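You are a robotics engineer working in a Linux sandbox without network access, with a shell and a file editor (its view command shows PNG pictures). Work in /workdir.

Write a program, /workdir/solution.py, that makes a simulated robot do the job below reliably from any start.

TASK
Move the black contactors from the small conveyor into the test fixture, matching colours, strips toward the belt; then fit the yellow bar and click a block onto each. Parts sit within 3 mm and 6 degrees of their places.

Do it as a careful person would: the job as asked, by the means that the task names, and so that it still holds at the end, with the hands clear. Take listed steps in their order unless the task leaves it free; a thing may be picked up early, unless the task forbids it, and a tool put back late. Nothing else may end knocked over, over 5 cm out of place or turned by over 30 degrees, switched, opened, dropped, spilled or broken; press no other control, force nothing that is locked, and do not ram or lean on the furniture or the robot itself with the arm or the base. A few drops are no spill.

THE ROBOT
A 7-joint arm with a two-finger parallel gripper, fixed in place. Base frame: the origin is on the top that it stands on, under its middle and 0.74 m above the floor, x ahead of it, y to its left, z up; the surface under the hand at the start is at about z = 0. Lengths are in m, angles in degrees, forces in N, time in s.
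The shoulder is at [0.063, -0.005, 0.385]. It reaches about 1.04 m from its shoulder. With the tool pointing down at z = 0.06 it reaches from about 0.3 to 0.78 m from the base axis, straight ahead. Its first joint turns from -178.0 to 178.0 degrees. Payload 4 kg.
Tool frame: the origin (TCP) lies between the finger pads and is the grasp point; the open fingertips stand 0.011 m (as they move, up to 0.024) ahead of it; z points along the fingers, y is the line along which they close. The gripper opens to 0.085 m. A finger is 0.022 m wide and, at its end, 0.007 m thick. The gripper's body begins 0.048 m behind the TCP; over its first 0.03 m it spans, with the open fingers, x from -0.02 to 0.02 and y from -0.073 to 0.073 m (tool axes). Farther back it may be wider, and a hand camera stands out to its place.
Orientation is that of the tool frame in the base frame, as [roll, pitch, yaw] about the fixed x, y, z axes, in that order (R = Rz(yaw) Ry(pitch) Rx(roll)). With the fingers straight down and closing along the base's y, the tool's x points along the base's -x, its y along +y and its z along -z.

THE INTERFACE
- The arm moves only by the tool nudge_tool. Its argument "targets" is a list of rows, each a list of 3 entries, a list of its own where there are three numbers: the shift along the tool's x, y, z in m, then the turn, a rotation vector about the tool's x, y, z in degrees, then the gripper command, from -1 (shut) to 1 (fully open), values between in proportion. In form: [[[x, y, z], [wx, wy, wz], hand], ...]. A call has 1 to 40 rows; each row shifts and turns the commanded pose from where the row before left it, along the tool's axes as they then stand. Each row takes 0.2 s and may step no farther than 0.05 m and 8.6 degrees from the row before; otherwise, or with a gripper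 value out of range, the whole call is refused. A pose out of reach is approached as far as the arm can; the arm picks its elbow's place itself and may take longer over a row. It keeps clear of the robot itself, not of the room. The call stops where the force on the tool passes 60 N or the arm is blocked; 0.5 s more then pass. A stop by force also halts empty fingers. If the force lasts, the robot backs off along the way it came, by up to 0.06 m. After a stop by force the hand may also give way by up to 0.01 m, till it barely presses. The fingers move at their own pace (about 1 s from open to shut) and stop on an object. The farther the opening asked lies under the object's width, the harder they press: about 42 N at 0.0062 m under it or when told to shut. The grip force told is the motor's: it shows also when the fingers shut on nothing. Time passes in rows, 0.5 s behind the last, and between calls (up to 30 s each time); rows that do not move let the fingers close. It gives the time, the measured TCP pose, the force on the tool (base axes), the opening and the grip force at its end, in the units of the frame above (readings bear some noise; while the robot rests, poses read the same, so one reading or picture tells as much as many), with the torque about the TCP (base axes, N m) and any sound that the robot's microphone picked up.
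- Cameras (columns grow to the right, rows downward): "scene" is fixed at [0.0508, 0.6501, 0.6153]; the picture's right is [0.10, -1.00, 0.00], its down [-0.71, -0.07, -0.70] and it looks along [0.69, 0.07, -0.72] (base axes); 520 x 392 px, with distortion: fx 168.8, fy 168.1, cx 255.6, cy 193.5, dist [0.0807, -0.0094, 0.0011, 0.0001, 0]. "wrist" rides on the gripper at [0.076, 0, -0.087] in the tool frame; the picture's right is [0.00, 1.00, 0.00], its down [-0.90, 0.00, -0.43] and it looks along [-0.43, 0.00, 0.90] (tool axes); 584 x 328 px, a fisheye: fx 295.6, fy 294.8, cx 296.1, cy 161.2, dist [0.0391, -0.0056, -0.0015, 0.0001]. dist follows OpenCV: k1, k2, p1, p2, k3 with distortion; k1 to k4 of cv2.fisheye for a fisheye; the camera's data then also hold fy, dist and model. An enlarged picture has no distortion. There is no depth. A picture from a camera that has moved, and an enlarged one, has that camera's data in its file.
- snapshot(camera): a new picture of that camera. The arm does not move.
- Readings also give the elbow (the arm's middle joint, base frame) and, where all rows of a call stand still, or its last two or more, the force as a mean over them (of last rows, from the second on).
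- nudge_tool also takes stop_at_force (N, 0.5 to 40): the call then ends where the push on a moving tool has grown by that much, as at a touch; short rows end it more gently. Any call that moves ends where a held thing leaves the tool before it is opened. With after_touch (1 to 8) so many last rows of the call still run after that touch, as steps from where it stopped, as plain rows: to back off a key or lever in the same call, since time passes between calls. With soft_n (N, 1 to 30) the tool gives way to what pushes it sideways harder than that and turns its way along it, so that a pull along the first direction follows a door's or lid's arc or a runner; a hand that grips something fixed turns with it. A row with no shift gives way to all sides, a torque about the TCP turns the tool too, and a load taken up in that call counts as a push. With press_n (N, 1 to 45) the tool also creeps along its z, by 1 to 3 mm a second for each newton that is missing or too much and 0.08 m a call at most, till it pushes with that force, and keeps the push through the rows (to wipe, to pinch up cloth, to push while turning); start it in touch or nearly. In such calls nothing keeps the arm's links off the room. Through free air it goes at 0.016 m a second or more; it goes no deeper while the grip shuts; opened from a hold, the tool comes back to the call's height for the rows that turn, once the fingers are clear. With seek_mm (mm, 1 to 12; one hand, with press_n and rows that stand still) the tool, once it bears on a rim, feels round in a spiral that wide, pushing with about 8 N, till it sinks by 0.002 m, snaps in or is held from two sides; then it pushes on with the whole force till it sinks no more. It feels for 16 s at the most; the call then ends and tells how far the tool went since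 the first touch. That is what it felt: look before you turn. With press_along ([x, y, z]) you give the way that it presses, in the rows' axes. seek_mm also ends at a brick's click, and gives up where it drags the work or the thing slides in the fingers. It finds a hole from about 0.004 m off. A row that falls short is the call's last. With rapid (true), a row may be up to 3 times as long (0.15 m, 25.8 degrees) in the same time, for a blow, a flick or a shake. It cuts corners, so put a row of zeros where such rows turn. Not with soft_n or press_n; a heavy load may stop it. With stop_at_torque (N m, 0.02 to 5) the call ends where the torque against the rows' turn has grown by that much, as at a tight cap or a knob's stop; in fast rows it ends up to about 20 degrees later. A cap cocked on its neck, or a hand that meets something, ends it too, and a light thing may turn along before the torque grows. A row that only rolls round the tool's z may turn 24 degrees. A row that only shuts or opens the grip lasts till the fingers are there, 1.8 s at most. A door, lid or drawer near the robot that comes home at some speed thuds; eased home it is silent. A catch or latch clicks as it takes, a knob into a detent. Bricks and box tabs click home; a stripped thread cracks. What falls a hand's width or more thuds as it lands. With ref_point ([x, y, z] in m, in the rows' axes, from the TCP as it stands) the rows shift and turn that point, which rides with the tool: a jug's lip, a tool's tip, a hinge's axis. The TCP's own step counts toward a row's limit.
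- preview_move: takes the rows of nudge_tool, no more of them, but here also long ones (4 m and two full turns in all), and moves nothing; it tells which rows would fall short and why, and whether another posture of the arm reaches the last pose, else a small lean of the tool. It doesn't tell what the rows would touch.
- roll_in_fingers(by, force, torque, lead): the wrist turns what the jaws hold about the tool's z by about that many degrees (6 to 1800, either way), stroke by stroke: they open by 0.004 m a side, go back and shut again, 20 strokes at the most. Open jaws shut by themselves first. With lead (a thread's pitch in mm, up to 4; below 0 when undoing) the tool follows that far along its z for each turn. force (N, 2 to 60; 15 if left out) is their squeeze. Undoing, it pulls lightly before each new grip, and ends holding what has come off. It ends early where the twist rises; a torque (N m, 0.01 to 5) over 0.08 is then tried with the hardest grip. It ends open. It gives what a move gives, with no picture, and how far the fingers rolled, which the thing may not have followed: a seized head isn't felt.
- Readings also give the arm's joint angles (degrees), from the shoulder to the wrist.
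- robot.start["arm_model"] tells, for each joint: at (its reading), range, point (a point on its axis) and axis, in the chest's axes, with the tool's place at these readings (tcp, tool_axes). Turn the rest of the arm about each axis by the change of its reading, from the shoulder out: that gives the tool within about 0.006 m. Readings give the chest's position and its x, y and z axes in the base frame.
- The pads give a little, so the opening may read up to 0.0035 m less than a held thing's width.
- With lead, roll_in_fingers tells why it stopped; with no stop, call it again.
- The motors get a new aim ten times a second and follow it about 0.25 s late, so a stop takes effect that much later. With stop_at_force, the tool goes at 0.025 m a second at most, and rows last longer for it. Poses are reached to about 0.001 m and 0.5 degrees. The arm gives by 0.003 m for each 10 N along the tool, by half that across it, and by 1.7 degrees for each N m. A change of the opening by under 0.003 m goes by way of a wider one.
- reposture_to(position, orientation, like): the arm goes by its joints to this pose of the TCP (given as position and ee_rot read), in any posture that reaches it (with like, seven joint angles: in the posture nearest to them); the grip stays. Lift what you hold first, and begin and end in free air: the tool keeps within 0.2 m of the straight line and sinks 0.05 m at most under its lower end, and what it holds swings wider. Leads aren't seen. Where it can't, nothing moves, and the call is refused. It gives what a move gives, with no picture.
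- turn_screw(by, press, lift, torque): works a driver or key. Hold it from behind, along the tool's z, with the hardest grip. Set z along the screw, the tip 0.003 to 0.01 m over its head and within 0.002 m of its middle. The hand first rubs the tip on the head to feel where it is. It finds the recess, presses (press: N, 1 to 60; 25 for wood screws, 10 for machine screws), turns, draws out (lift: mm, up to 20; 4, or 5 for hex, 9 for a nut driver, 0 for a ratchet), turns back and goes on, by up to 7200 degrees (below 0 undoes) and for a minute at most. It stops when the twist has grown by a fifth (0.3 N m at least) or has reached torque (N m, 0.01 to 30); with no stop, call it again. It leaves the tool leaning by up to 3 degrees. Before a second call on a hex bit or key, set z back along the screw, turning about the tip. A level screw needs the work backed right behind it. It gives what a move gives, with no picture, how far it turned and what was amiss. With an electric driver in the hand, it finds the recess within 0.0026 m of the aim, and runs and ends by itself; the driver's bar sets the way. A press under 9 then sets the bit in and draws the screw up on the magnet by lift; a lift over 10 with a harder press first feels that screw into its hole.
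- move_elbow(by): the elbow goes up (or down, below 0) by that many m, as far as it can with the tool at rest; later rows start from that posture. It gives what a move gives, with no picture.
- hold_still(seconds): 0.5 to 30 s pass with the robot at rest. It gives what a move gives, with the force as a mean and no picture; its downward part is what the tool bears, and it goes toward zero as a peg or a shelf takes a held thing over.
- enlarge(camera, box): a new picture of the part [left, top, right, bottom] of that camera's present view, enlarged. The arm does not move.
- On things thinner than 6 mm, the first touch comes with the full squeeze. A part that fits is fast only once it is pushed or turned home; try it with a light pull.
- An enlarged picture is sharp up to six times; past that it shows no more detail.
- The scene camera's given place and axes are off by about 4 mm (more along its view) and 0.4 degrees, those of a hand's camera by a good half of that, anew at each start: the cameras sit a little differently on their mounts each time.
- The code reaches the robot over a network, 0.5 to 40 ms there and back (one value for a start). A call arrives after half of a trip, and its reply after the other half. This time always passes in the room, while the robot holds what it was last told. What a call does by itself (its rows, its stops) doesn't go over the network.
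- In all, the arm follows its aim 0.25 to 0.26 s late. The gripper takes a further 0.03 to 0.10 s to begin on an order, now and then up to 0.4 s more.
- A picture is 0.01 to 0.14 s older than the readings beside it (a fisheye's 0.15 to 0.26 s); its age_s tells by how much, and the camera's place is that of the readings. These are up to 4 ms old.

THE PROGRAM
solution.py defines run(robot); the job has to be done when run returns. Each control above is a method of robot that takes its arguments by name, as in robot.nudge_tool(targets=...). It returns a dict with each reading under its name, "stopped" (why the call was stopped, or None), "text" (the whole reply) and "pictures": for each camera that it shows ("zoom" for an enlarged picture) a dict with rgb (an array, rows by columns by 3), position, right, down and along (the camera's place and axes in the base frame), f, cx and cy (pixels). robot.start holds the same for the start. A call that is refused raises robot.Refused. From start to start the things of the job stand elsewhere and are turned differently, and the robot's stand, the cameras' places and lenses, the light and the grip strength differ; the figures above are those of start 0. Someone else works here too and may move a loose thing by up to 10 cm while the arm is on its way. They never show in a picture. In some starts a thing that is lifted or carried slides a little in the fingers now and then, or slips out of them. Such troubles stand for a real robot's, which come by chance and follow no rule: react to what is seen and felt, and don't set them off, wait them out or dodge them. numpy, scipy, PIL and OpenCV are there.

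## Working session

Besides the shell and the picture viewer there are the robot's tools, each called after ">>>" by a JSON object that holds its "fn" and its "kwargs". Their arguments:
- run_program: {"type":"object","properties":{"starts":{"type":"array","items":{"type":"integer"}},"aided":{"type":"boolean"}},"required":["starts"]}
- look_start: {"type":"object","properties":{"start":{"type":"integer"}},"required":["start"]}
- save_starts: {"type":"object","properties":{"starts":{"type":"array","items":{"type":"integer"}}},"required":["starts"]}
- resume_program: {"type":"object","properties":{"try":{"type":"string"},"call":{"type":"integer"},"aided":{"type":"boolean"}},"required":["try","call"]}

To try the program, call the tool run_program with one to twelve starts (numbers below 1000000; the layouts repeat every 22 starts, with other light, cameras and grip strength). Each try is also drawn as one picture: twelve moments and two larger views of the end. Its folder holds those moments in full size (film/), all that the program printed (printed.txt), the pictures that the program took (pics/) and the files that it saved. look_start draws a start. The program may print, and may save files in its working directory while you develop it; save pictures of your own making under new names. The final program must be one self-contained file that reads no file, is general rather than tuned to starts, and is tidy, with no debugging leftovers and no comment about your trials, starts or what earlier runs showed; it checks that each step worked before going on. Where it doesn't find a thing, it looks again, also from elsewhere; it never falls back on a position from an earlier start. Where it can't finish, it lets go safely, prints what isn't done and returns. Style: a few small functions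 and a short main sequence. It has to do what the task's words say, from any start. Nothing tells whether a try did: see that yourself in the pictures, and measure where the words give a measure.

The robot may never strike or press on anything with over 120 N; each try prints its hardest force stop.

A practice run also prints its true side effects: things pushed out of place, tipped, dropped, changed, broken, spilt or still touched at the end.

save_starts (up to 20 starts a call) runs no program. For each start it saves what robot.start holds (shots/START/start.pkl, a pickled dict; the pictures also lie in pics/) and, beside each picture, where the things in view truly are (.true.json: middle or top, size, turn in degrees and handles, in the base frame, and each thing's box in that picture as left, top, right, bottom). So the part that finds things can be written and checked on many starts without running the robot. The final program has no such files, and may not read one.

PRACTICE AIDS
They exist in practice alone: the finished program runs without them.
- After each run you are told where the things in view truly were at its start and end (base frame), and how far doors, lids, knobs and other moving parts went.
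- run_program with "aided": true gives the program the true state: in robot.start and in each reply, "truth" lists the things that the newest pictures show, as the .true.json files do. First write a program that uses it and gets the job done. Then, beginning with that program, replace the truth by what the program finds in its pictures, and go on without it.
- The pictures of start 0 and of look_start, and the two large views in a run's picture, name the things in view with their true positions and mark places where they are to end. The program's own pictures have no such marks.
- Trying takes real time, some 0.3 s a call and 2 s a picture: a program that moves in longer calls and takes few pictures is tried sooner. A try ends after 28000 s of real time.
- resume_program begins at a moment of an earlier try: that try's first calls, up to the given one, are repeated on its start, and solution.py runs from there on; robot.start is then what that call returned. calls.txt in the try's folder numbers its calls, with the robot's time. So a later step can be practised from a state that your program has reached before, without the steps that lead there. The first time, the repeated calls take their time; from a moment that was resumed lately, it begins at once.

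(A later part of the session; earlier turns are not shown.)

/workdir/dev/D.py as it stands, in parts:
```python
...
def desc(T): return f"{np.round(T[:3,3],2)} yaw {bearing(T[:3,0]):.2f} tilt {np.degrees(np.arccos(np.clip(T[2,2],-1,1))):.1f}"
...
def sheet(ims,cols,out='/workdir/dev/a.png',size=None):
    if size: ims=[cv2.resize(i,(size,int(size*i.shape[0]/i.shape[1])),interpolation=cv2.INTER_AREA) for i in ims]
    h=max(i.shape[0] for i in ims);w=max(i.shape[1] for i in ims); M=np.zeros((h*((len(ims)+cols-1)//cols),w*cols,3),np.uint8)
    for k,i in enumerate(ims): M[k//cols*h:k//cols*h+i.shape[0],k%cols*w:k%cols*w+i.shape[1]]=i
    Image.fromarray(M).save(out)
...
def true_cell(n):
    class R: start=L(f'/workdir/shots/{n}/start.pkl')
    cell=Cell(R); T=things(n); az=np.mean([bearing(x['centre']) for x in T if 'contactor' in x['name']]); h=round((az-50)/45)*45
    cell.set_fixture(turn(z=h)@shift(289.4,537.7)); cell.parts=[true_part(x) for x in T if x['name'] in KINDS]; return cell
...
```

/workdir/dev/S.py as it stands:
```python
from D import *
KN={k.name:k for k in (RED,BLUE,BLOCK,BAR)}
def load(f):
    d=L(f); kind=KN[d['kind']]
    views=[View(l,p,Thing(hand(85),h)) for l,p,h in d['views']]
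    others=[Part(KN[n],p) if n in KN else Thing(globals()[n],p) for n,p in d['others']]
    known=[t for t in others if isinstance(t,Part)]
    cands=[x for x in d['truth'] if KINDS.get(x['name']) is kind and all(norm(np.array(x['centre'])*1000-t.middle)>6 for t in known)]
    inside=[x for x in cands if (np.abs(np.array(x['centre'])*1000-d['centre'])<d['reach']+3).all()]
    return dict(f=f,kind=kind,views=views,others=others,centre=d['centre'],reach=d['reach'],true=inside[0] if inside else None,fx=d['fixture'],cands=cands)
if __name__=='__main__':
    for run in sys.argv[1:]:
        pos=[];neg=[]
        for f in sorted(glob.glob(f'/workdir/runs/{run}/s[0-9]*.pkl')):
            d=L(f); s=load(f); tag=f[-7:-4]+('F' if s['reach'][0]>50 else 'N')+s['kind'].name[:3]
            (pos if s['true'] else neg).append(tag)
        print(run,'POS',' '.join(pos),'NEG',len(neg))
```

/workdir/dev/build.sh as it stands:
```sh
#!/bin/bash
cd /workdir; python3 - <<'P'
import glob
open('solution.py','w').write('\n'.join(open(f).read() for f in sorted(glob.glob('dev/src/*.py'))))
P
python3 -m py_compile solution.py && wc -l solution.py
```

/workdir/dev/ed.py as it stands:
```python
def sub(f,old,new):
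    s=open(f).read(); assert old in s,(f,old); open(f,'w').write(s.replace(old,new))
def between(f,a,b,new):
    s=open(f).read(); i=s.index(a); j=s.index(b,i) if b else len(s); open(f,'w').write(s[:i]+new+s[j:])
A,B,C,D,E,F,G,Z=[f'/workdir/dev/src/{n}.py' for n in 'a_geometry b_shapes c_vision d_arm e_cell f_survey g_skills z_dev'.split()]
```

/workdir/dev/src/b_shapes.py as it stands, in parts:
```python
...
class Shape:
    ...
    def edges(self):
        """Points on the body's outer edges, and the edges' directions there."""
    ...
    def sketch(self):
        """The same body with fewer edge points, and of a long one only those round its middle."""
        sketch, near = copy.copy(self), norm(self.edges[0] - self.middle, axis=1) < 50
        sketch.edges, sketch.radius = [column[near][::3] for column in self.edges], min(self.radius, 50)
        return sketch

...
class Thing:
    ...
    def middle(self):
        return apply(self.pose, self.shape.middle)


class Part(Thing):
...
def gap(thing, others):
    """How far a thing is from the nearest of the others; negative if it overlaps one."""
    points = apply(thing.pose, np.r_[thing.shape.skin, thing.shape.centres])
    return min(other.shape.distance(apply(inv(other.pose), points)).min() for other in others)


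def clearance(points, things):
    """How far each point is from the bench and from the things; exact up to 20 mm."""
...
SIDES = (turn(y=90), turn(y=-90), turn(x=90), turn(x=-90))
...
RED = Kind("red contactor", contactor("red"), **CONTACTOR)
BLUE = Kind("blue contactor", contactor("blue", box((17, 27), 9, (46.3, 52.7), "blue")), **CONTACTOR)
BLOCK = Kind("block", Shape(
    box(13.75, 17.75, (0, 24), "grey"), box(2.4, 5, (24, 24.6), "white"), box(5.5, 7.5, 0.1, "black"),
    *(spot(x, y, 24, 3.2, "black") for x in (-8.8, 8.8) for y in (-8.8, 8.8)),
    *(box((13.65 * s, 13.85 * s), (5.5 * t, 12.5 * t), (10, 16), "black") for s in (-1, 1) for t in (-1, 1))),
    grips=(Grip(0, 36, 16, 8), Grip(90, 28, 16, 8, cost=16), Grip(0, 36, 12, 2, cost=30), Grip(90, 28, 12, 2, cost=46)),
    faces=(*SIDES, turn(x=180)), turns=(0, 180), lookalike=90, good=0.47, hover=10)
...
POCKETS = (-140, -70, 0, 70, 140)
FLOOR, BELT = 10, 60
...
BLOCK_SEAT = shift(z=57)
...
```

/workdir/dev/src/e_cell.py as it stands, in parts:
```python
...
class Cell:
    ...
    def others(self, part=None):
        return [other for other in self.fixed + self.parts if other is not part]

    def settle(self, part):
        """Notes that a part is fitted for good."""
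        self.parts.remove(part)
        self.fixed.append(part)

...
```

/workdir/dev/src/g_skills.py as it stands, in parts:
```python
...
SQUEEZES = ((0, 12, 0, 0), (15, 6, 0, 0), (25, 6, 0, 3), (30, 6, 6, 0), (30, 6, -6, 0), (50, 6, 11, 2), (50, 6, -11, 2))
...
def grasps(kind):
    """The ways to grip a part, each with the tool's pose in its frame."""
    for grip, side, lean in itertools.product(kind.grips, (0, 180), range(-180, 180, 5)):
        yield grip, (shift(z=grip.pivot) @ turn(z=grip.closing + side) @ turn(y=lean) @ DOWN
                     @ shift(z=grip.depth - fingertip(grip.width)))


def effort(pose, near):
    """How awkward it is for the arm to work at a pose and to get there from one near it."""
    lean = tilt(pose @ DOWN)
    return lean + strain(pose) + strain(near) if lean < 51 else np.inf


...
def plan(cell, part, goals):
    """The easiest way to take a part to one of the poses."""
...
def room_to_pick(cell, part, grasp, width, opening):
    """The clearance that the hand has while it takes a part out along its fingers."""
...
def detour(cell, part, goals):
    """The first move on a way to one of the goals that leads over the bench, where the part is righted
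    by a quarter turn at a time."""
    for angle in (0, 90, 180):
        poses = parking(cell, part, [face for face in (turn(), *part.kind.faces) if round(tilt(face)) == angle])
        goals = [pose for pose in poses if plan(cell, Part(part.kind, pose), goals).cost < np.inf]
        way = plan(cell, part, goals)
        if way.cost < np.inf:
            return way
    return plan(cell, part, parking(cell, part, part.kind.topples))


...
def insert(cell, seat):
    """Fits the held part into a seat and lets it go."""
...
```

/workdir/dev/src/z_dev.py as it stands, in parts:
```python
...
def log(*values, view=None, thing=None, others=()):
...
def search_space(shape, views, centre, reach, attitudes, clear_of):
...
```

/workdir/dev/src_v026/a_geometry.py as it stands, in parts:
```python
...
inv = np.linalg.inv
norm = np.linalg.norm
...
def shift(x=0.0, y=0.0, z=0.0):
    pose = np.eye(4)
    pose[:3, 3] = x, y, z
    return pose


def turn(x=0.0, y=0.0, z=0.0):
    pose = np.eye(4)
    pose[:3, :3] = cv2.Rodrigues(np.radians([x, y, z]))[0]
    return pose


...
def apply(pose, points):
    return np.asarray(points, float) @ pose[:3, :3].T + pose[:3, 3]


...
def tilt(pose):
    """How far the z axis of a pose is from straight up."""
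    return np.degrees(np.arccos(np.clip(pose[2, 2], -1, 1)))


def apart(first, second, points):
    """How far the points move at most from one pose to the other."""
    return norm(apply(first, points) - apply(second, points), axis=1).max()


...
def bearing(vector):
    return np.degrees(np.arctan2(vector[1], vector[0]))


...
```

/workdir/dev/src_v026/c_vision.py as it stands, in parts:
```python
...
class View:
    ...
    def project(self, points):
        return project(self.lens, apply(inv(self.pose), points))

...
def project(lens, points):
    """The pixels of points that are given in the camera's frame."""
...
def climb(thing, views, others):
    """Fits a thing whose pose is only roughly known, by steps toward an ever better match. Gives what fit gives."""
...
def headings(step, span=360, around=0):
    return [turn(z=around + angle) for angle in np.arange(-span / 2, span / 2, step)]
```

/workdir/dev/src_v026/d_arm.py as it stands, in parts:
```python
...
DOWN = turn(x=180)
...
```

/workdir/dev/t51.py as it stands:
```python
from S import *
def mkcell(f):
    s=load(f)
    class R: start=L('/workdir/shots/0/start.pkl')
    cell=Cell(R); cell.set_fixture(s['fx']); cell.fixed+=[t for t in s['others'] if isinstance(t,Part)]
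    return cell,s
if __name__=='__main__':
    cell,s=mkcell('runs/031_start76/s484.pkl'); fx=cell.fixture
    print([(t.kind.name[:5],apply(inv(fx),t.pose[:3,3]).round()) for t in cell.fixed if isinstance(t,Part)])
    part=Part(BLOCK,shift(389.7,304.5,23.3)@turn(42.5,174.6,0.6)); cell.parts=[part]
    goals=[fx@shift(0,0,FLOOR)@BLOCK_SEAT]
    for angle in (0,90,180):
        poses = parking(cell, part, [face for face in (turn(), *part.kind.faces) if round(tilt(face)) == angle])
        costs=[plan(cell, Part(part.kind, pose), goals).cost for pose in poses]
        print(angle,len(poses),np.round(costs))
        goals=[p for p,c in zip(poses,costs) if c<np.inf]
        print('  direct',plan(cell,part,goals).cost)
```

```bash
cd /workdir; sed -i 's/for angle in (0, 90, 180):/for angle in (0, 90, 90, 180):/' dev/src/g_skills.py; python3 - <<'E'
import sys; sys.path.insert(0,'dev')
from ed import *
sub(G,'''where the part is righted
    by a quarter turn at a time."""''','''where the part is righted
    by a quarter turn at a time, and swung round between two of these if need be."""''')
E
cat > dev/t53.py <<'E'
from S import *
s=load(sys.argv[1]); x=s['cands'][0]; c=np.array(x['centre'])*1000; print(x, apply(inv(s['fx']),c))
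ims=[]
for v in s['views']:
    im=(255*(v.lens['rgb']/255)**0.65).astype(np.uint8); uv=v.project(c[None])[0]; cv2.circle(im,tuple(uv.astype(int)),45,(255,0,255),1); ims.append(im)
sheet(ims,3,size=480)
E
python3 dev/t53.py runs/031_start70/s323.pkl; grep -E '^c(323|329|335) ' runs/031_start70/log.txt | cut -c1-180
```

```text
{'name': 'auxiliary block', 'centre': [0.355, 0.417, 0.014], 'size': [0.036, 0.028, 0.024], 'yaw': 157.0, 'tilt': 90, 'foot_top_z': [0.0, 0.028]} [  64.81 -121.13   14.11]
c323 t2188    UNKNOWN [('auxi', [65.0, -121.0, 14.0], 90)] window [9.0, -119.0, 58.0] 3 
c323 t2236    sighting 230 block 0.46 <302.7 392.0 64.1 | -67.4 77.6 -61.0> -7.30  [o078] TRUE-EST [-24.9   6.   16.2] dyaw -89.0 tilt 0/95.9
c323 t2236    sighting 230 block 0.42 <303.3 472.8 68.1 | 87.6 64.0 80.9> -7.09  [o079] TRUE-EST [-25.5  -5.2  12.2] dyaw -89.6 tilt 0/95.7
c329 t2262    UNKNOWN [('auxi', [65.0, -121.0, 14.0], 90)] window [8.0, -105.0, 71.0] 3 
c329 t2299    sighting 90 block 0.43 <294.4 444.3 83.2 | 79.7 -77.1 -73.3> -8.28  [o080] TRUE-EST [ 7.6 22.5 -2.1] dyaw -85.6 tilt 0/99.7
c329 t2299    sighting 90 block 0.41 <290.9 449.3 51.2 | 75.7 76.7 -67.0> -5.91  [o081] TRUE-EST [-0.7 30.8 -8.3] dyaw 78.6 tilt 0/98.9
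c335 t2322    UNKNOWN [('auxi', [65.0, -121.0, 14.0], 90)] window [3.0, -27.0, 69.0] 3 
c335 t2360    sighting 90 block 0.47 <288.3 528.9 67.8 | 76.7 -76.0 62.9> -6.21  [o082] TRUE-EST [ 1.9 21.1 13.3] dyaw 83.5 tilt 0/100.0
c335 t2360    sighting 90 block 0.47 <292.9 513.3 72.5 | 73.9 -71.0 62.3> 0.29  [o083] TRUE-EST [ -2.5 -33.1   7.7] dyaw 54.2 tilt 0/95.5
```

View /workdir/dev/a.png

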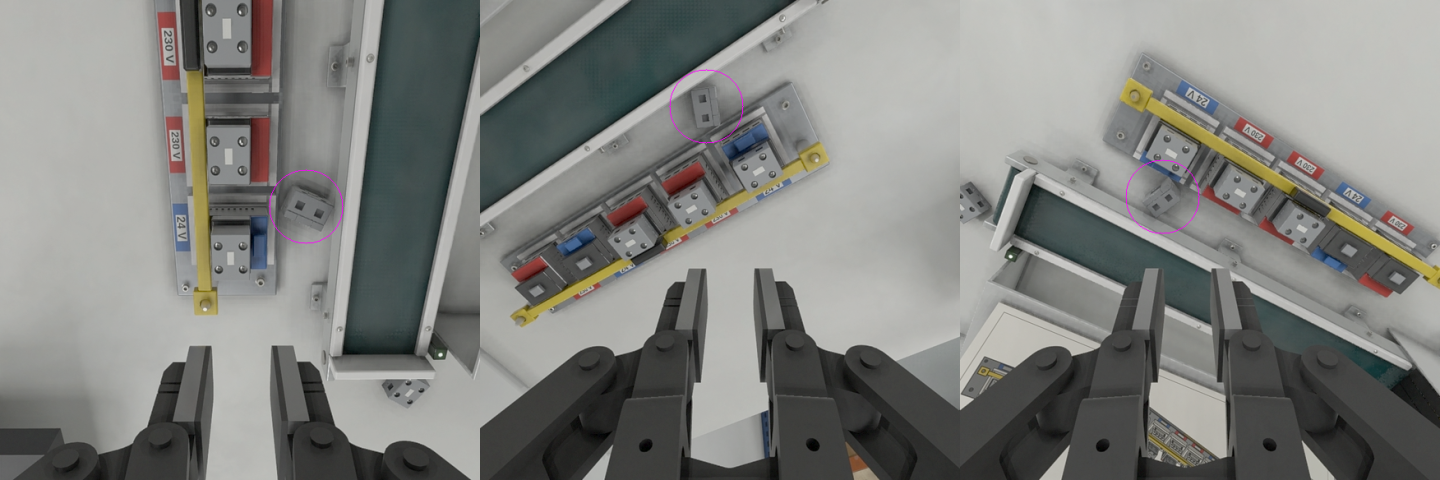

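```bash
cd /workdir; cat > dev/t54.py <<'E'
from S import *
for f in sys.argv[1:]:
    s=load(f); kind=s['kind']; true=np.array(s['cands'][0]['centre'])*1000; sketch=kind.shape.sketch
    tips = [turn(*tip) for tip in 22 * np.r_[np.zeros((1, 2)), np.eye(2), -np.eye(2)]]
    attitudes = [heading @ tip @ face for face in (turn(), *kind.faces) for tip in tips for heading in headings(20)]
    poses=search_space(sketch,s['views'],s['centre'],s['reach'],attitudes,s['others'])
    parts=[];points=sketch.edges[0]
    for rank,pose in enumerate(poses):
        near = [part for part in parts if norm(part.middle[:2] - apply(pose, sketch.middle)[:2]) < 45]
        novel = all(apart(pose, part.pose @ turn(z=spin), points) > 0.45 * sketch.radius for part in near for spin in kind.turns)
        cl=clearance(apply(pose, points), s['others']).min()
        if len(parts) < 20 and len(near) < 3 and novel and cl > -8:
            p=Part(kind,pose); parts.append(p); p2=Part(kind,pose); q=climb(p2,s['views'],s['others'])
            print(rank,apply(inv(s['fx']),p.middle).round(),'d%.0f'%norm(p.middle-true),'cl %.0f'%cl,'gap %.0f'%gap(p,s['others']),'-> q%.2f'%q,'d%.0f'%norm(p2.middle-true),'t%.0f'%tilt(p2.pose),'gap %.0f'%gap(p2,s['others']),flush=True)
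    print('first true',[(r,round(norm(apply(p,sketch.middle)-true))) for r,p in enumerate(poses) if norm(apply(p,sketch.middle)-true)<10][:4],len(poses))
E
export OMP_NUM_THREADS=1; (python3 dev/t54.py runs/031_start70/s323.pkl > /tmp/o0 2>&1 & python3 dev/t54.py runs/031_start77/s188.pkl > /tmp/o1 2>&1; wait); cat /tmp/o0 /tmp/o1; grep UNKNOWN runs/031_start70/log.txt | tail -47 | awk '{print $1, $(NF-3), $(NF-2), $(NF-1)}' | tr -d '\n' | sed 's/\.0//g'
```

```text
0 [   7. -105.   74.] d85 cl -2 gap -0 -> q0.39 d82 t95 gap -1
2 [  70. -121.   22.] d10 cl -5 gap -7 -> q0.38 d5 t89 gap -6
4 [  -1. -107.   82.] d96 cl -3 gap -4 -> q0.37 d90 t108 gap -4
5 [   5. -107.   78.] d89 cl -1 gap -1 -> q0.32 d80 t81 gap -2
7 [  70. -123.   15.] d5 cl -5 gap -6 -> q0.36 d5 t91 gap -5
10 [  76. -121.   22.] d14 cl -2 gap -3 -> q0.30 d12 t87 gap -1
16 [  26. -148.   74.] d76 cl -3 gap -2 -> q0.46 d68 t96 gap -7
23 [  28. -146.   86.] d84 cl 0 gap 0 -> q0.35 d87 t85 gap -2
27 [  3. -30.  70.] d124 cl -4 gap -4 -> q0.35 d124 t90 gap -7
29 [  1. -30.  74.] d127 cl -5 gap -5 -> q0.38 d125 t90 gap -3
31 [  76. -192.   50.] d80 cl -2 gap -3 -> q0.21 d83 t90 gap -7
44 [ 26. -67.  70.] d86 cl -6 gap -6 -> q0.42 d87 t96 gap -7
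54 [  76. -204.   46.] d89 cl -2 gap -2 -> q0.29 d84 t88 gap 0
59 [  1. -30.  74.] d127 cl -4 gap -3 -> q0.36 d126 t90 gap -7
75 [  28. -146.   90.] d88 cl 0 gap 0 -> q0.31 d87 t97 gap -0
109 [  76. -198.   46.] d84 cl -2 gap -3 -> q0.36 d92 t88 gap 1
127 [-47. -73.  26.] d122 cl -5 gap -5 -> q0.30 d124 t87 gap -4
144 [  28. -194.   19.] d81 cl -4 gap -5 -> q0.21 d82 t103 gap -4
208 [ 76. -57.  50.] d74 cl -2 gap -3 -> q0.29 d74 t88 gap 0
228 [ -45. -140.   30.] d112 cl -4 gap -3 -> q0.34 d116 t87 gap -5
first true [(2, 10), (3, 5), (7, 5), (12, 4)] 4860
0 [-50.  -2.  18.] d87 cl -4 gap -4 -> q0.35 d91 t82 gap -4
1 [-48. -69.  19.] d128 cl -4 gap -5 -> q0.37 d136 t72 gap -4
4 [-50. -69.  19.] d129 cl -5 gap -4 -> q0.23 d133 t92 gap -3
6 [-50.  -0.  18.] d86 cl -5 gap -4 -> q0.33 d93 t80 gap -4
7 [-50.  -0.  18.] d86 cl -5 gap -4 -> q0.24 d89 t94 gap -4
9 [-50. -67.  19.] d127 cl -5 gap -4 -> q0.35 d131 t72 gap -5
18 [   1. -111.   70.] d143 cl -4 gap -4 -> q0.42 d143 t87 gap -3
19 [-1. -6. 82.] d39 cl -2 gap -1 -> q0.28 d41 t158 gap -6
20 [   3. -111.   74.] d143 cl -5 gap -4 -> q0.26 d144 t88 gap -5
30 [ -50. -133.   19.] d183 cl -5 gap -4 -> q0.36 d190 t72 gap -4
35 [  1. -79.  78.] d111 cl -6 gap -5 -> q0.43 d112 t89 gap -6
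38 [ -50. -133.   19.] d183 cl -5 gap -4 -> q0.27 d195 t105 gap -5
49 [ -46. -133.   26.] d179 cl -3 gap -2 -> q0.27 d182 t154 gap -3
51 [ 3. -6. 82.] d39 cl -2 gap -2 -> q0.34 d40 t84 gap -5
55 [-1. -6. 82.] d39 cl -4 gap -3 -> q0.22 d44 t151 gap -5
258 [  1. -64.  82.] d96 cl -6 gap -6 -> q0.25 d93 t122 gap -1
286 [ -1. -64.  82.] d96 cl -2 gap -2 -> q0.20 d97 t121 gap -5
621 [ 3. 41. 86.] d14 cl 6 gap 5 -> q0.23 d13 t26 gap -2
682 [ -1.  45. 109.] d37 cl 19 gap 20 -> q0.19 d41 t98 gap 23
703 [-169.   39.  109.] d178 cl 92 gap 126 -> q0.17 d185 t90 gap 132
first true [(812, 10), (962, 8), (1021, 8), (1038, 7)] 4860
c268 [-23, -0, 67]c323 [9, -119, 58]c329 [8, -105, 71]c335 [3, -27, 69]c341 [-141, -119, 58]c347 [-45, -70, 6]c353 [-49, -137, 15]c359 [-51, -144, 25]c365 [9, -269, 58]c371 [27, -198, 10]c377 [33, -186, 10]c383 [-14, -218, 81]c389 [9, 31, 58]c395 [-50, 10, 16]c401 [76, -12, 42]c407 [27, 60, 78]c413 [159, -119, 58]c419 [185, -199, 49]c425 [-141, -269, 58]c431 [-141, 31, 58]c437 [-51, 2, 27]c444 [-45, 74, 7]c451 [159, -269, 58]c457 [75, -182, 52]c463 [172, -220, 82]c469 [159, 31, 58]c475 [179, -35, 95]c481 [179, 116, 95]c487 [-291, -119, 58]c493 [9, -419, 58]c499 [9, 181, 58]c505 [-291, -269, 58]c511 [-291, 31, 58]c517 [-141, -419, 58]c523 [-141, 181, 58]c529 [159, -419, 58]c536 [159, 181, 58]c544 [-291, -419, 58]c550 [-291, 181, 58]c552 [-370, -399, 12]c558 [-51, 136, 24]c564 [-46, 191, 32]c570 [84, -223, 77]c577 [17, 195, 20]c583 [-384, 141, 89]c589 [180, 147, 92]c595 [178, 173, 97]
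```

```bash
cd /workdir; grep -E '^c237 .*sighting' runs/031_start77/log.txt | head -1 | cut -c1-150; cat > dev/t55.py <<'E'
from t51 import *
cell,s=mkcell('runs/031_start77/s237.pkl'); fx=cell.fixture
l=[l for l in open('runs/031_start77/log.txt') if l.startswith('c237 ') and 'sighting' in l][0]
v=[float(x) for x in re.findall(r'-?\d+\.\d',l.split('<')[1].split('>')[0])]
part=Part(BLOCK,shift(*v[:3])@turn(*v[3:])); cell.parts=[part]; print(desc(inv(fx)@part.pose),(inv(fx)@part.pose)[:3,2])
res=[]
for grip,g in grasps(BLOCK):
    T=part.pose@g
    if effort(T,T@shift(z=-60))<np.inf:
        r=[float(round(room_to_pick(cell,part,g@shift(a,0,-u),grip.width,grip.width+p),1)) for _,p,a,u in SQUEEZES]
        if max(r)>0: print(grip,'lean %.0f'%tilt(T@DOWN),r)
print([(t.kind.name[:5],apply(inv(fx),t.pose[:3,3]).round()) for t in cell.fixed if isinstance(t,Part)])
E
OMP_NUM_THREADS=1 python3 dev/t55.py
```

```text
c237 t1597    sighting 90 block 0.74 <295.7 562.6 64.8 | 2.3 56.7 170.7> 1.55  [o059] TRUE-EST [-0.   0.1  0.4] dyaw 0.6 tilt 36/36.8
[ 5.59 24.46 64.79] yaw 179.39 tilt 36.8 [0.03 0.6  0.8 ]
Grip(closing=90, width=28, pivot=16, depth=8, cost=16) lean 12 [1.9, 1.9, 2.5, 0.0, 0.0, 0.0, 0.8]
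Grip(closing=90, width=28, pivot=16, depth=8, cost=16) lean 7 [2.4, 2.4, 2.8, 0.0, 1.2, 0.0, 2.6]
Grip(closing=90, width=28, pivot=16, depth=8, cost=16) lean 2 [3.1, 3.1, 3.2, 0.0, 2.7, 0.0, 4.5]
Grip(closing=90, width=28, pivot=16, depth=8, cost=16) lean 4 [3.2, 3.2, 3.3, 0.0, 4.2, 0.0, 6.1]
Grip(closing=90, width=28, pivot=16, depth=8, cost=16) lean 8 [3.0, 3.0, 3.4, 0.0, 4.6, 0.0, 7.3]
Grip(closing=90, width=28, pivot=16, depth=8, cost=16) lean 13 [2.9, 2.9, 2.7, 0.0, 4.3, 0.0, 7.4]
Grip(closing=90, width=28, pivot=16, depth=8, cost=16) lean 18 [2.2, 2.2, 2.1, 0.0, 4.1, 0.0, 7.6]
Grip(closing=90, width=28, pivot=16, depth=8, cost=16) lean 23 [1.6, 1.5, 1.9, 0.0, 3.9, 0.0, 7.7]
Grip(closing=90, width=28, pivot=16, depth=8, cost=16) lean 28 [0.6, 0.6, 1.8, 0.0, 3.9, 0.0, 8.0]
Grip(closing=90, width=28, pivot=16, depth=8, cost=16) lean 33 [0.0, 0.0, 1.1, 0.0, 3.2, 0.0, 8.2]
Grip(closing=90, width=28, pivot=16, depth=8, cost=16) lean 38 [0.0, 0.0, 0.0, 0.0, 2.2, 0.0, 7.5]
Grip(closing=90, width=28, pivot=16, depth=8, cost=16) lean 43 [0.0, 0.0, 0.0, 0.0, 1.6, 0.0, 6.4]
Grip(closing=90, width=28, pivot=16, depth=8, cost=16) lean 48 [0.0, 0.0, 0.0, 0.0, 0.0, 0.0, 3.2]
Grip(closing=90, width=28, pivot=16, depth=8, cost=16) lean 48 [0.0, 0.0, 0.0, 1.5, 0.0, 5.3, 0.0]
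Grip(closing=90, width=28, pivot=16, depth=8, cost=16) lean 43 [0.0, 0.0, 0.0, 1.6, 0.0, 6.4, 0.0]
Grip(closing=90, width=28, pivot=16, depth=8, cost=16) lean 38 [0.0, 0.0, 0.0, 2.2, 0.0, 7.5, 0.0]
Grip(closing=90, width=28, pivot=16, depth=8, cost=16) lean 33 [0.0, 0.0, 1.1, 3.2, 0.0, 8.2, 0.0]
Grip(closing=90, width=28, pivot=16, depth=8, cost=16) lean 28 [0.6, 0.6, 1.8, 3.9, 0.0, 8.0, 0.0]
Grip(closing=90, width=28, pivot=16, depth=8, cost=16) lean 23 [1.6, 1.5, 1.9, 3.9, 0.0, 7.7, 0.0]
Grip(closing=90, width=28, pivot=16, depth=8, cost=16) lean 18 [2.2, 2.2, 2.1, 4.1, 0.0, 7.6, 0.0]
Grip(closing=90, width=28, pivot=16, depth=8, cost=16) lean 13 [2.9, 2.9, 2.7, 4.3, 0.0, 7.4, 0.0]
Grip(closing=90, width=28, pivot=16, depth=8, cost=16) lean 8 [3.0, 3.0, 3.4, 4.6, 0.0, 7.3, 0.0]
Grip(closing=90, width=28, pivot=16, depth=8, cost=16) lean 4 [3.2, 3.2, 3.3, 4.2, 0.0, 6.1, 0.0]
Grip(closing=90, width=28, pivot=16, depth=8, cost=16) lean 2 [3.1, 3.1, 3.2, 2.7, 0.0, 4.5, 0.0]
Grip(closing=90, width=28, pivot=16, depth=8, cost=16) lean 7 [2.4, 2.4, 2.8, 1.2, 0.0, 2.6, 0.0]
Grip(closing=90, width=28, pivot=16, depth=8, cost=16) lean 12 [1.9, 1.9, 2.5, 0.0, 0.0, 0.8, 0.0]
Grip(closing=90, width=28, pivot=12, depth=2, cost=46) lean 12 [0.7, 0.7, 1.3, 0.0, 2.6, 0.0, 3.5]
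Grip(closing=90, width=28, pivot=12, depth=2, cost=46) lean 7 [0.7, 0.7, 1.1, 0.0, 4.0, 0.0, 5.4]
Grip(closing=90, width=28, pivot=12, depth=2, cost=46) lean 2 [0.8, 0.8, 0.9, 0.0, 5.5, 0.0, 7.3]
Grip(closing=90, width=28, pivot=12, depth=2, cost=46) lean 4 [0.7, 0.7, 0.9, 0.0, 6.7, 0.0, 8.9]
Grip(closing=90, width=28, pivot=12, depth=2, cost=46) lean 8 [0.5, 0.5, 0.1, 0.0, 6.5, 0.0, 10.0]
Grip(closing=90, width=28, pivot=12, depth=2, cost=46) lean 13 [0.4, 0.4, 0.0, 0.0, 5.7, 0.0, 10.0]
Grip(closing=90, width=28, pivot=12, depth=2, cost=46) lean 18 [0.1, 0.1, 0.0, 0.0, 4.8, 0.0, 10.0]
Grip(closing=90, width=28, pivot=12, depth=2, cost=46) lean 23 [0.0, 0.0, 0.0, 0.0, 4.0, 0.0, 9.2]
Grip(closing=90, width=28, pivot=12, depth=2, cost=46) lean 28 [0.0, 0.0, 0.0, 0.0, 3.4, 0.0, 8.3]
Grip(closing=90, width=28, pivot=12, depth=2, cost=46) lean 33 [0.0, 0.0, 0.0, 0.0, 2.9, 0.0, 7.3]
Grip(closing=90, width=28, pivot=12, depth=2, cost=46) lean 38 [0.0, 0.0, 0.0, 0.0, 2.5, 0.0, 6.4]
Grip(closing=90, width=28, pivot=12, depth=2, cost=46) lean 43 [0.0, 0.0, 0.0, 0.0, 1.3, 0.0, 5.4]
Grip(closing=90, width=28, pivot=12, depth=2, cost=46) lean 48 [0.0, 0.0, 0.0, 0.0, 0.0, 4.5, 0.0]
Grip(closing=90, width=28, pivot=12, depth=2, cost=46) lean 43 [0.0, 0.0, 0.0, 1.3, 0.0, 5.4, 0.0]
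Grip(closing=90, width=28, pivot=12, depth=2, cost=46) lean 38 [0.0, 0.0, 0.0, 2.5, 0.0, 6.4, 0.0]
Grip(closing=90, width=28, pivot=12, depth=2, cost=46) lean 33 [0.0, 0.0, 0.0, 2.9, 0.0, 7.3, 0.0]
Grip(closing=90, width=28, pivot=12, depth=2, cost=46) lean 28 [0.0, 0.0, 0.0, 3.4, 0.0, 8.3, 0.0]
Grip(closing=90, width=28, pivot=12, depth=2, cost=46) lean 23 [0.0, 0.0, 0.0, 4.0, 0.0, 9.2, 0.0]
Grip(closing=90, width=28, pivot=12, depth=2, cost=46) lean 18 [0.1, 0.1, 0.0, 4.8, 0.0, 10.0, 0.0]
Grip(closing=90, width=28, pivot=12, depth=2, cost=46) lean 13 [0.4, 0.4, 0.0, 5.7, 0.0, 10.0, 0.0]
Grip(closing=90, width=28, pivot=12, depth=2, cost=46) lean 8 [0.5, 0.5, 0.1, 6.5, 0.0, 10.0, 0.0]
Grip(closing=90, width=28, pivot=12, depth=2, cost=46) lean 4 [0.7, 0.7, 0.9, 6.7, 0.0, 8.9, 0.0]
Grip(closing=90, width=28, pivot=12, depth=2, cost=46) lean 2 [0.8, 0.8, 0.9, 5.5, 0.0, 7.3, 0.0]
Grip(closing=90, width=28, pivot=12, depth=2, cost=46) lean 7 [0.7, 0.7, 1.1, 4.0, 0.0, 5.4, 0.0]
Grip(closing=90, width=28, pivot=12, depth=2, cost=46) lean 12 [0.7, 0.7, 1.3, 2.6, 0.0, 3.5, 0.0]
[('blue ', array([   0., -141.,   10.])), ('red c', array([  0., -69.,  10.])), ('red c', array([-0., -1., 10.])), ('blue ', array([-1., 70., 10.])), ('red c', array([ -1., 140.,  10.])), ('bar', array([-21.,   0.,  55.])), ('block', array([   0., -140.,   67.])), ('block', array([ -62., -316.,    0.])), ('block', array([ -11., -360.,    0.])), ('block', array([  86., -304.,    0.]))]
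```

```bash
cd /workdir; python3 - <<'E'
import sys; sys.path.insert(0,'dev')
from ed import *
sub(E,'''    def settle(self, part):''','''    def without(self, part):
        """The workplace as it will be once a part is taken away."""
        rest = copy.copy(self)
        rest.parts = [other for other in self.parts if other is not part]
        return rest

    def settle(self, part):''')
sub(G,'''    for angle in (0, 90, 90, 180):
''','''    cell = cell.without(part)
    for angle in (0, 90, 90, 180):
''')
E
cat > dev/t56.py <<'E'
from t51 import *
def chain(cell,part,goals,name):
    fx=cell.fixture; out=[]
    for k in range(6):
        t0=time.time(); way=plan(cell,part,goals if tilt(part.pose)<50 else [])
        if way.cost<np.inf: out.append('seat'); break
        way=detour(cell,part,goals)
        if way.cost==np.inf: out.append('STUCK(%.0fs)'%(time.time()-t0)); break
        part.pose=way.goal; out.append('%s t%.0f c%.0f (%.0fs)'%(apply(inv(fx),part.middle)[:2].round(),tilt(part.pose),way.cost,time.time()-t0))
    print(name,' > '.join(out),flush=True)
if __name__=='__main__':
  if sys.argv[1]=='0':
    cell,s=mkcell('runs/031_start77/s237.pkl'); part=Part(BLOCK,shift(295.7,562.6,64.8)@turn(2.3,56.7,170.7))
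  else:
    cell,s=mkcell('runs/031_start76/s484.pkl'); part=Part(BLOCK,shift(389.7,304.5,23.3)@turn(42.5,174.6,0.6))
  cell.parts=[part]; chain(cell,part,[cell.fixture@shift(0,0,FLOOR)@BLOCK_SEAT],sys.argv[1])
E
export OMP_NUM_THREADS=1; (python3 dev/t56.py 0 > /tmp/o0 2>&1 & python3 dev/t56.py 1 > /tmp/o1 2>&1; wait); cat /tmp/o0 /tmp/o1
```

```text
0 [-260.  -20.] t0 c112 (5s) > seat
1 [-248.  -20.] t90 c166 (26s) > [-260.  -20.] t0 c159 (3s) > seat
```

```bash
cd /workdir; cat > dev/t57.py <<'E'
from t56 import *
n=int(sys.argv[1]); rng=np.random.default_rng(n)
for trial in range(int(sys.argv[2])):
    cell=true_cell(n); fx=cell.fixture
    cs=[p for p in cell.parts if p.kind in (RED,BLUE)]; cs.sort(key=lambda p:(inv(fx)@p.pose)[1,3])
    k=rng.integers(5); part=cs[k]; early=rng.random()<0.5
    seats=list(rng.permutation(POCKETS))
    for i,p in enumerate(cs):
        if p is not part and (i<k or not early): p.pose=fx@shift(0,seats.pop(),FLOOR)
    goal=fx@shift(0,seats.pop(),FLOOR)
    for _ in range(200):
        face=(turn(),*SIDES)[rng.integers(5)]; where=rng.choice(['belt','bench'])
        P=turn(z=rng.uniform(0,360))@shift(z=-apply(face,part.shape.skin)[:,2].min())@face
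        m=apply(P,part.shape.middle)
        place=(rng.uniform(120,142),rng.uniform(-210,180),BELT) if where=='belt' else (rng.uniform(-200,-80),rng.uniform(-220,200),0)
        part.pose=fx@shift(place[0]-m[0],place[1]-m[1],place[2]+0.1)@P
        if gap(part,cell.others(part))>-0.5: break
    chain(cell,part,[goal],'%d %s %s up%s head%.0f goal%.0f:'%(n,where,np.round(place[:2]),(inv(fx)@part.pose)[:3,2].round(1),bearing((inv(fx)@part.pose)[:,0]),(inv(fx)@goal)[1,3]))
E
export OMP_NUM_THREADS=1; (timeout 560 python3 dev/t57.py 0 24 > /tmp/o0 2>&1 & timeout 560 python3 dev/t57.py 1 24 > /tmp/o1 2>&1; wait); cat /tmp/o0 /tmp/o1 | sed 's/  */ /g' | cut -c1-170
```

```text
0 belt [132. -89.] up[ 1. -0.2 0. ] head-100 goal0: [-230. -20.] t90 c0 (8s) > [-260. -20.] t0 c96 (1s) > seat
0 belt [ 137. -117.] up[ 0.5 -0.9 0. ] head-60 goal140: [-290. -20.] t90 c40 (8s) > [-260. -20.] t0 c116 (1s) > seat
0 belt [ 138. -120.] up[ 1. -0.3 0. ] head162 goal-70: [-230. -20.] t90 c26 (9s) > [-260. -20.] t0 c116 (2s) > seat
0 bench [-187. 44.] up[ 0.7 -0.7 0. ] head131 goal70: [-260. -20.] t0 c116 (2s) > seat
0 bench [-198. 143.] up[0.2 1. 0. ] head-12 goal0: [-230. -20.] t90 c52 (8s) > [-260. -20.] t0 c96 (1s) > seat
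0 bench [-185. -99.] up[0.2 1. 0. ] head81 goal-70: [-260. -20.] t0 c116 (1s) > seat
0 belt [138. 34.] up[ 0.9 -0.5 0. ] head149 goal-140: [-230. -20.] t90 c26 (7s) > [-260. -20.] t0 c116 (2s) > seat
0 belt [129. 145.] up[-0.6 -0.8 0. ] head52 goal140: [-260. -20.] t0 c116 (2s) > seat
0 bench [-116. 176.] up[-0.1 1. 0. ] head99 goal-140: [-290. -20.] t90 c55 (7s) > [-260. -20.] t0 c116 (1s) > seat
0 belt [139. 134.] up[ 0.1 -1. 0. ] head97 goal70: [-230. -20.] t90 c122 (9s) > [-260. -20.] t0 c116 (2s) > seat
0 bench [-89. 94.] up[ 1. -0.3 0. ] head-15 goal-70: [-290. -20.] t90 c26 (8s) > [-260. -20.] t0 c116 (1s) > seat
0 bench [-177. 1.] up[0.9 0.5 0. ] head-152 goal-70: [-260. -20.] t0 c189 (1s) > seat
0 bench [-179. -57.] up[0. 1. 0.] head-92 goal-140: [-230. -20.] t90 c72 (7s) > [-260. -20.] t0 c116 (1s) > seat
0 bench [-90. 102.] up[-0.2 -1. 0. ] head170 goal140: [-260. -20.] t0 c145 (2s) > seat
0 bench [-189. 23.] up[-1. -0.2 0. ] head-76 goal70: [-260. -20.] t0 c95 (2s) > seat
0 bench [-100. -60.] up[-0.9 -0.4 0. ] head23 goal0: [-260. -20.] t0 c129 (2s) > seat
0 bench [-111. 138.] up[1. 0. 0.] head0 goal70: [-290. -20.] t90 c26 (7s) > [-260. -20.] t0 c116 (1s) > seat
0 bench [-90. -20.] up[-0. 1. 0.] head-89 goal-140: [-230. -20.] t90 c26 (7s) > [-260. -20.] t0 c116 (1s) > seat
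0 bench [-118. 126.] up[-0.9 0.4 0. ] head-24 goal-70: [-230. -20.] t90 c26 (7s) > [-260. -20.] t0 c116 (1s) > seat
0 bench [-179. -55.] up[ 0.6 -0.8 0. ] head126 goal0: [-260. -20.] t0 c167 (1s) > seat
0 belt [138. 18.] up[0.1 1. 0. ] head86 goal0: [-290. -20.] t90 c41 (8s) > [-260. -20.] t0 c116 (2s) > seat
0 belt [122. -34.] up[-1. 0.2 0. ] head-9 goal-70: [-260. -20.] t0 c116 (2s) > seat
0 belt [122. -44.] up[0. 0. 1.] head-91 goal-140: seat
0 belt [133. 164.] up[0. 0. 1.] head62 goal0: [-260. -20.] t0 c66 (2s) > seat
1 bench [-164. -30.] up[-0.2 1. 0. ] head-76 goal140: [-260. -20.] t0 c134 (1s) > seat
1 belt [ 126. -147.] up[-1. -0.3 0. ] head-165 goal-140: [-260. -20.] t0 c116 (1s) > seat
1 bench [-193. 49.] up[0.3 1. 0. ] head165 goal140: [-290. -20.] t90 c0 (7s) > [-260. -20.] t0 c97 (2s) > seat
1 bench [-182. 124.] up[-0. 1. 0.] head-89 goal140: [-229. -20.] t90 c26 (7s) > [-260. -20.] t0 c116 (2s) > seat
1 belt [139. 126.] up[0.9 0.5 0. ] head29 goal140: [-290. -20.] t90 c46 (7s) > [-260. -20.] t0 c116 (1s) > seat
1 bench [-155. -87.] up[ 0.9 -0.5 0. ] head59 goal-70: [-260. -20.] t0 c112 (1s) > seat
1 belt [ 129. -169.] up[ 0.1 -1. 0. ] head94 goal140: [-260. -20.] t0 c126 (1s) > seat
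1 belt [ 122. -109.] up[0. 0. 1.] head92 goal-140: seat
1 belt [130. 19.] up[-0.5 -0.9 0. ] head-121 goal140: [-260. -20.] t0 c116 (1s) > seat
1 belt [126. -87.] up[0.3 1. 0. ] head73 goal-70: [-290. -20.] t90 c26 (7s) > [-260. -20.] t0 c116 (1s) > seat
1 bench [-157. 49.] up[0. 0. 1.] head-87 goal140: seat
1 bench [-169. 137.] up[-1. 0. 0.] head-0 goal-70: [-260. -20.] t0 c116 (1s) > seat
1 bench [-146. -64.] up[1. 0.2 0. ] head10 goal-140: [-260. -20.] t0 c129 (1s) > seat
1 bench [-191. 184.] up[-0. 1. 0.] head90 goal-140: [-290. -20.] t90 c26 (6s) > [-260. -20.] t0 c116 (1s) > seat
1 belt [ 131. -154.] up[0. 0. 1.] head56 goal140: seat
1 belt [141. 101.] up[ 1. -0.3 0. ] head-15 goal-70: [-290. -20.] t90 c58 (7s) > [-260. -20.] t0 c116 (1s) > seat
1 belt [ 126. -172.] up[0. 0. 1.] head95 goal70: seat
1 bench [-193. -181.] up[-0.5 0.9 0. ] head-63 goal140: [-260. -20.] t0 c116 (2s) > seat
1 belt [132. 7.] up[1. 0.2 0. ] head100 goal70: [-290. -20.] t90 c11 (7s) > [-260. -20.] t0 c97 (1s) > seat
1 bench [-170. -52.] up[ 0.7 -0.7 0. ] head-137 goal-0: [-260. -20.] t0 c95 (1s) > seat
1 bench [-168. -101.] up[0. 0. 1.] head-70 goal140: seat
1 bench [-179. 43.] up[-0.9 -0.5 0. ] head-61 goal-0: [-260. -20.] t0 c95 (1s) > seat
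1 bench [-185. 186.] up[-0.4 -0.9 0. ] head154 goal-0: [-260. -20.] t0 c95 (1s) > seat
1 bench [-176. -20.] up[0.1 1. 0. ] head-7 goal-70: [-229. -20.] t90 c0 (7s) > [-260. -20.] t0 c97 (2s) > seat
```

```bash
cd /workdir; sed -i "s/^_P_DROP = .*/_P_DROP = {'red contactor': 0, 'blue contactor': 0, 'bar': 0, 'block': 0}/" dev/src/z_dev.py; bash dev/build.sh
```

```text
1413 solution.py
```

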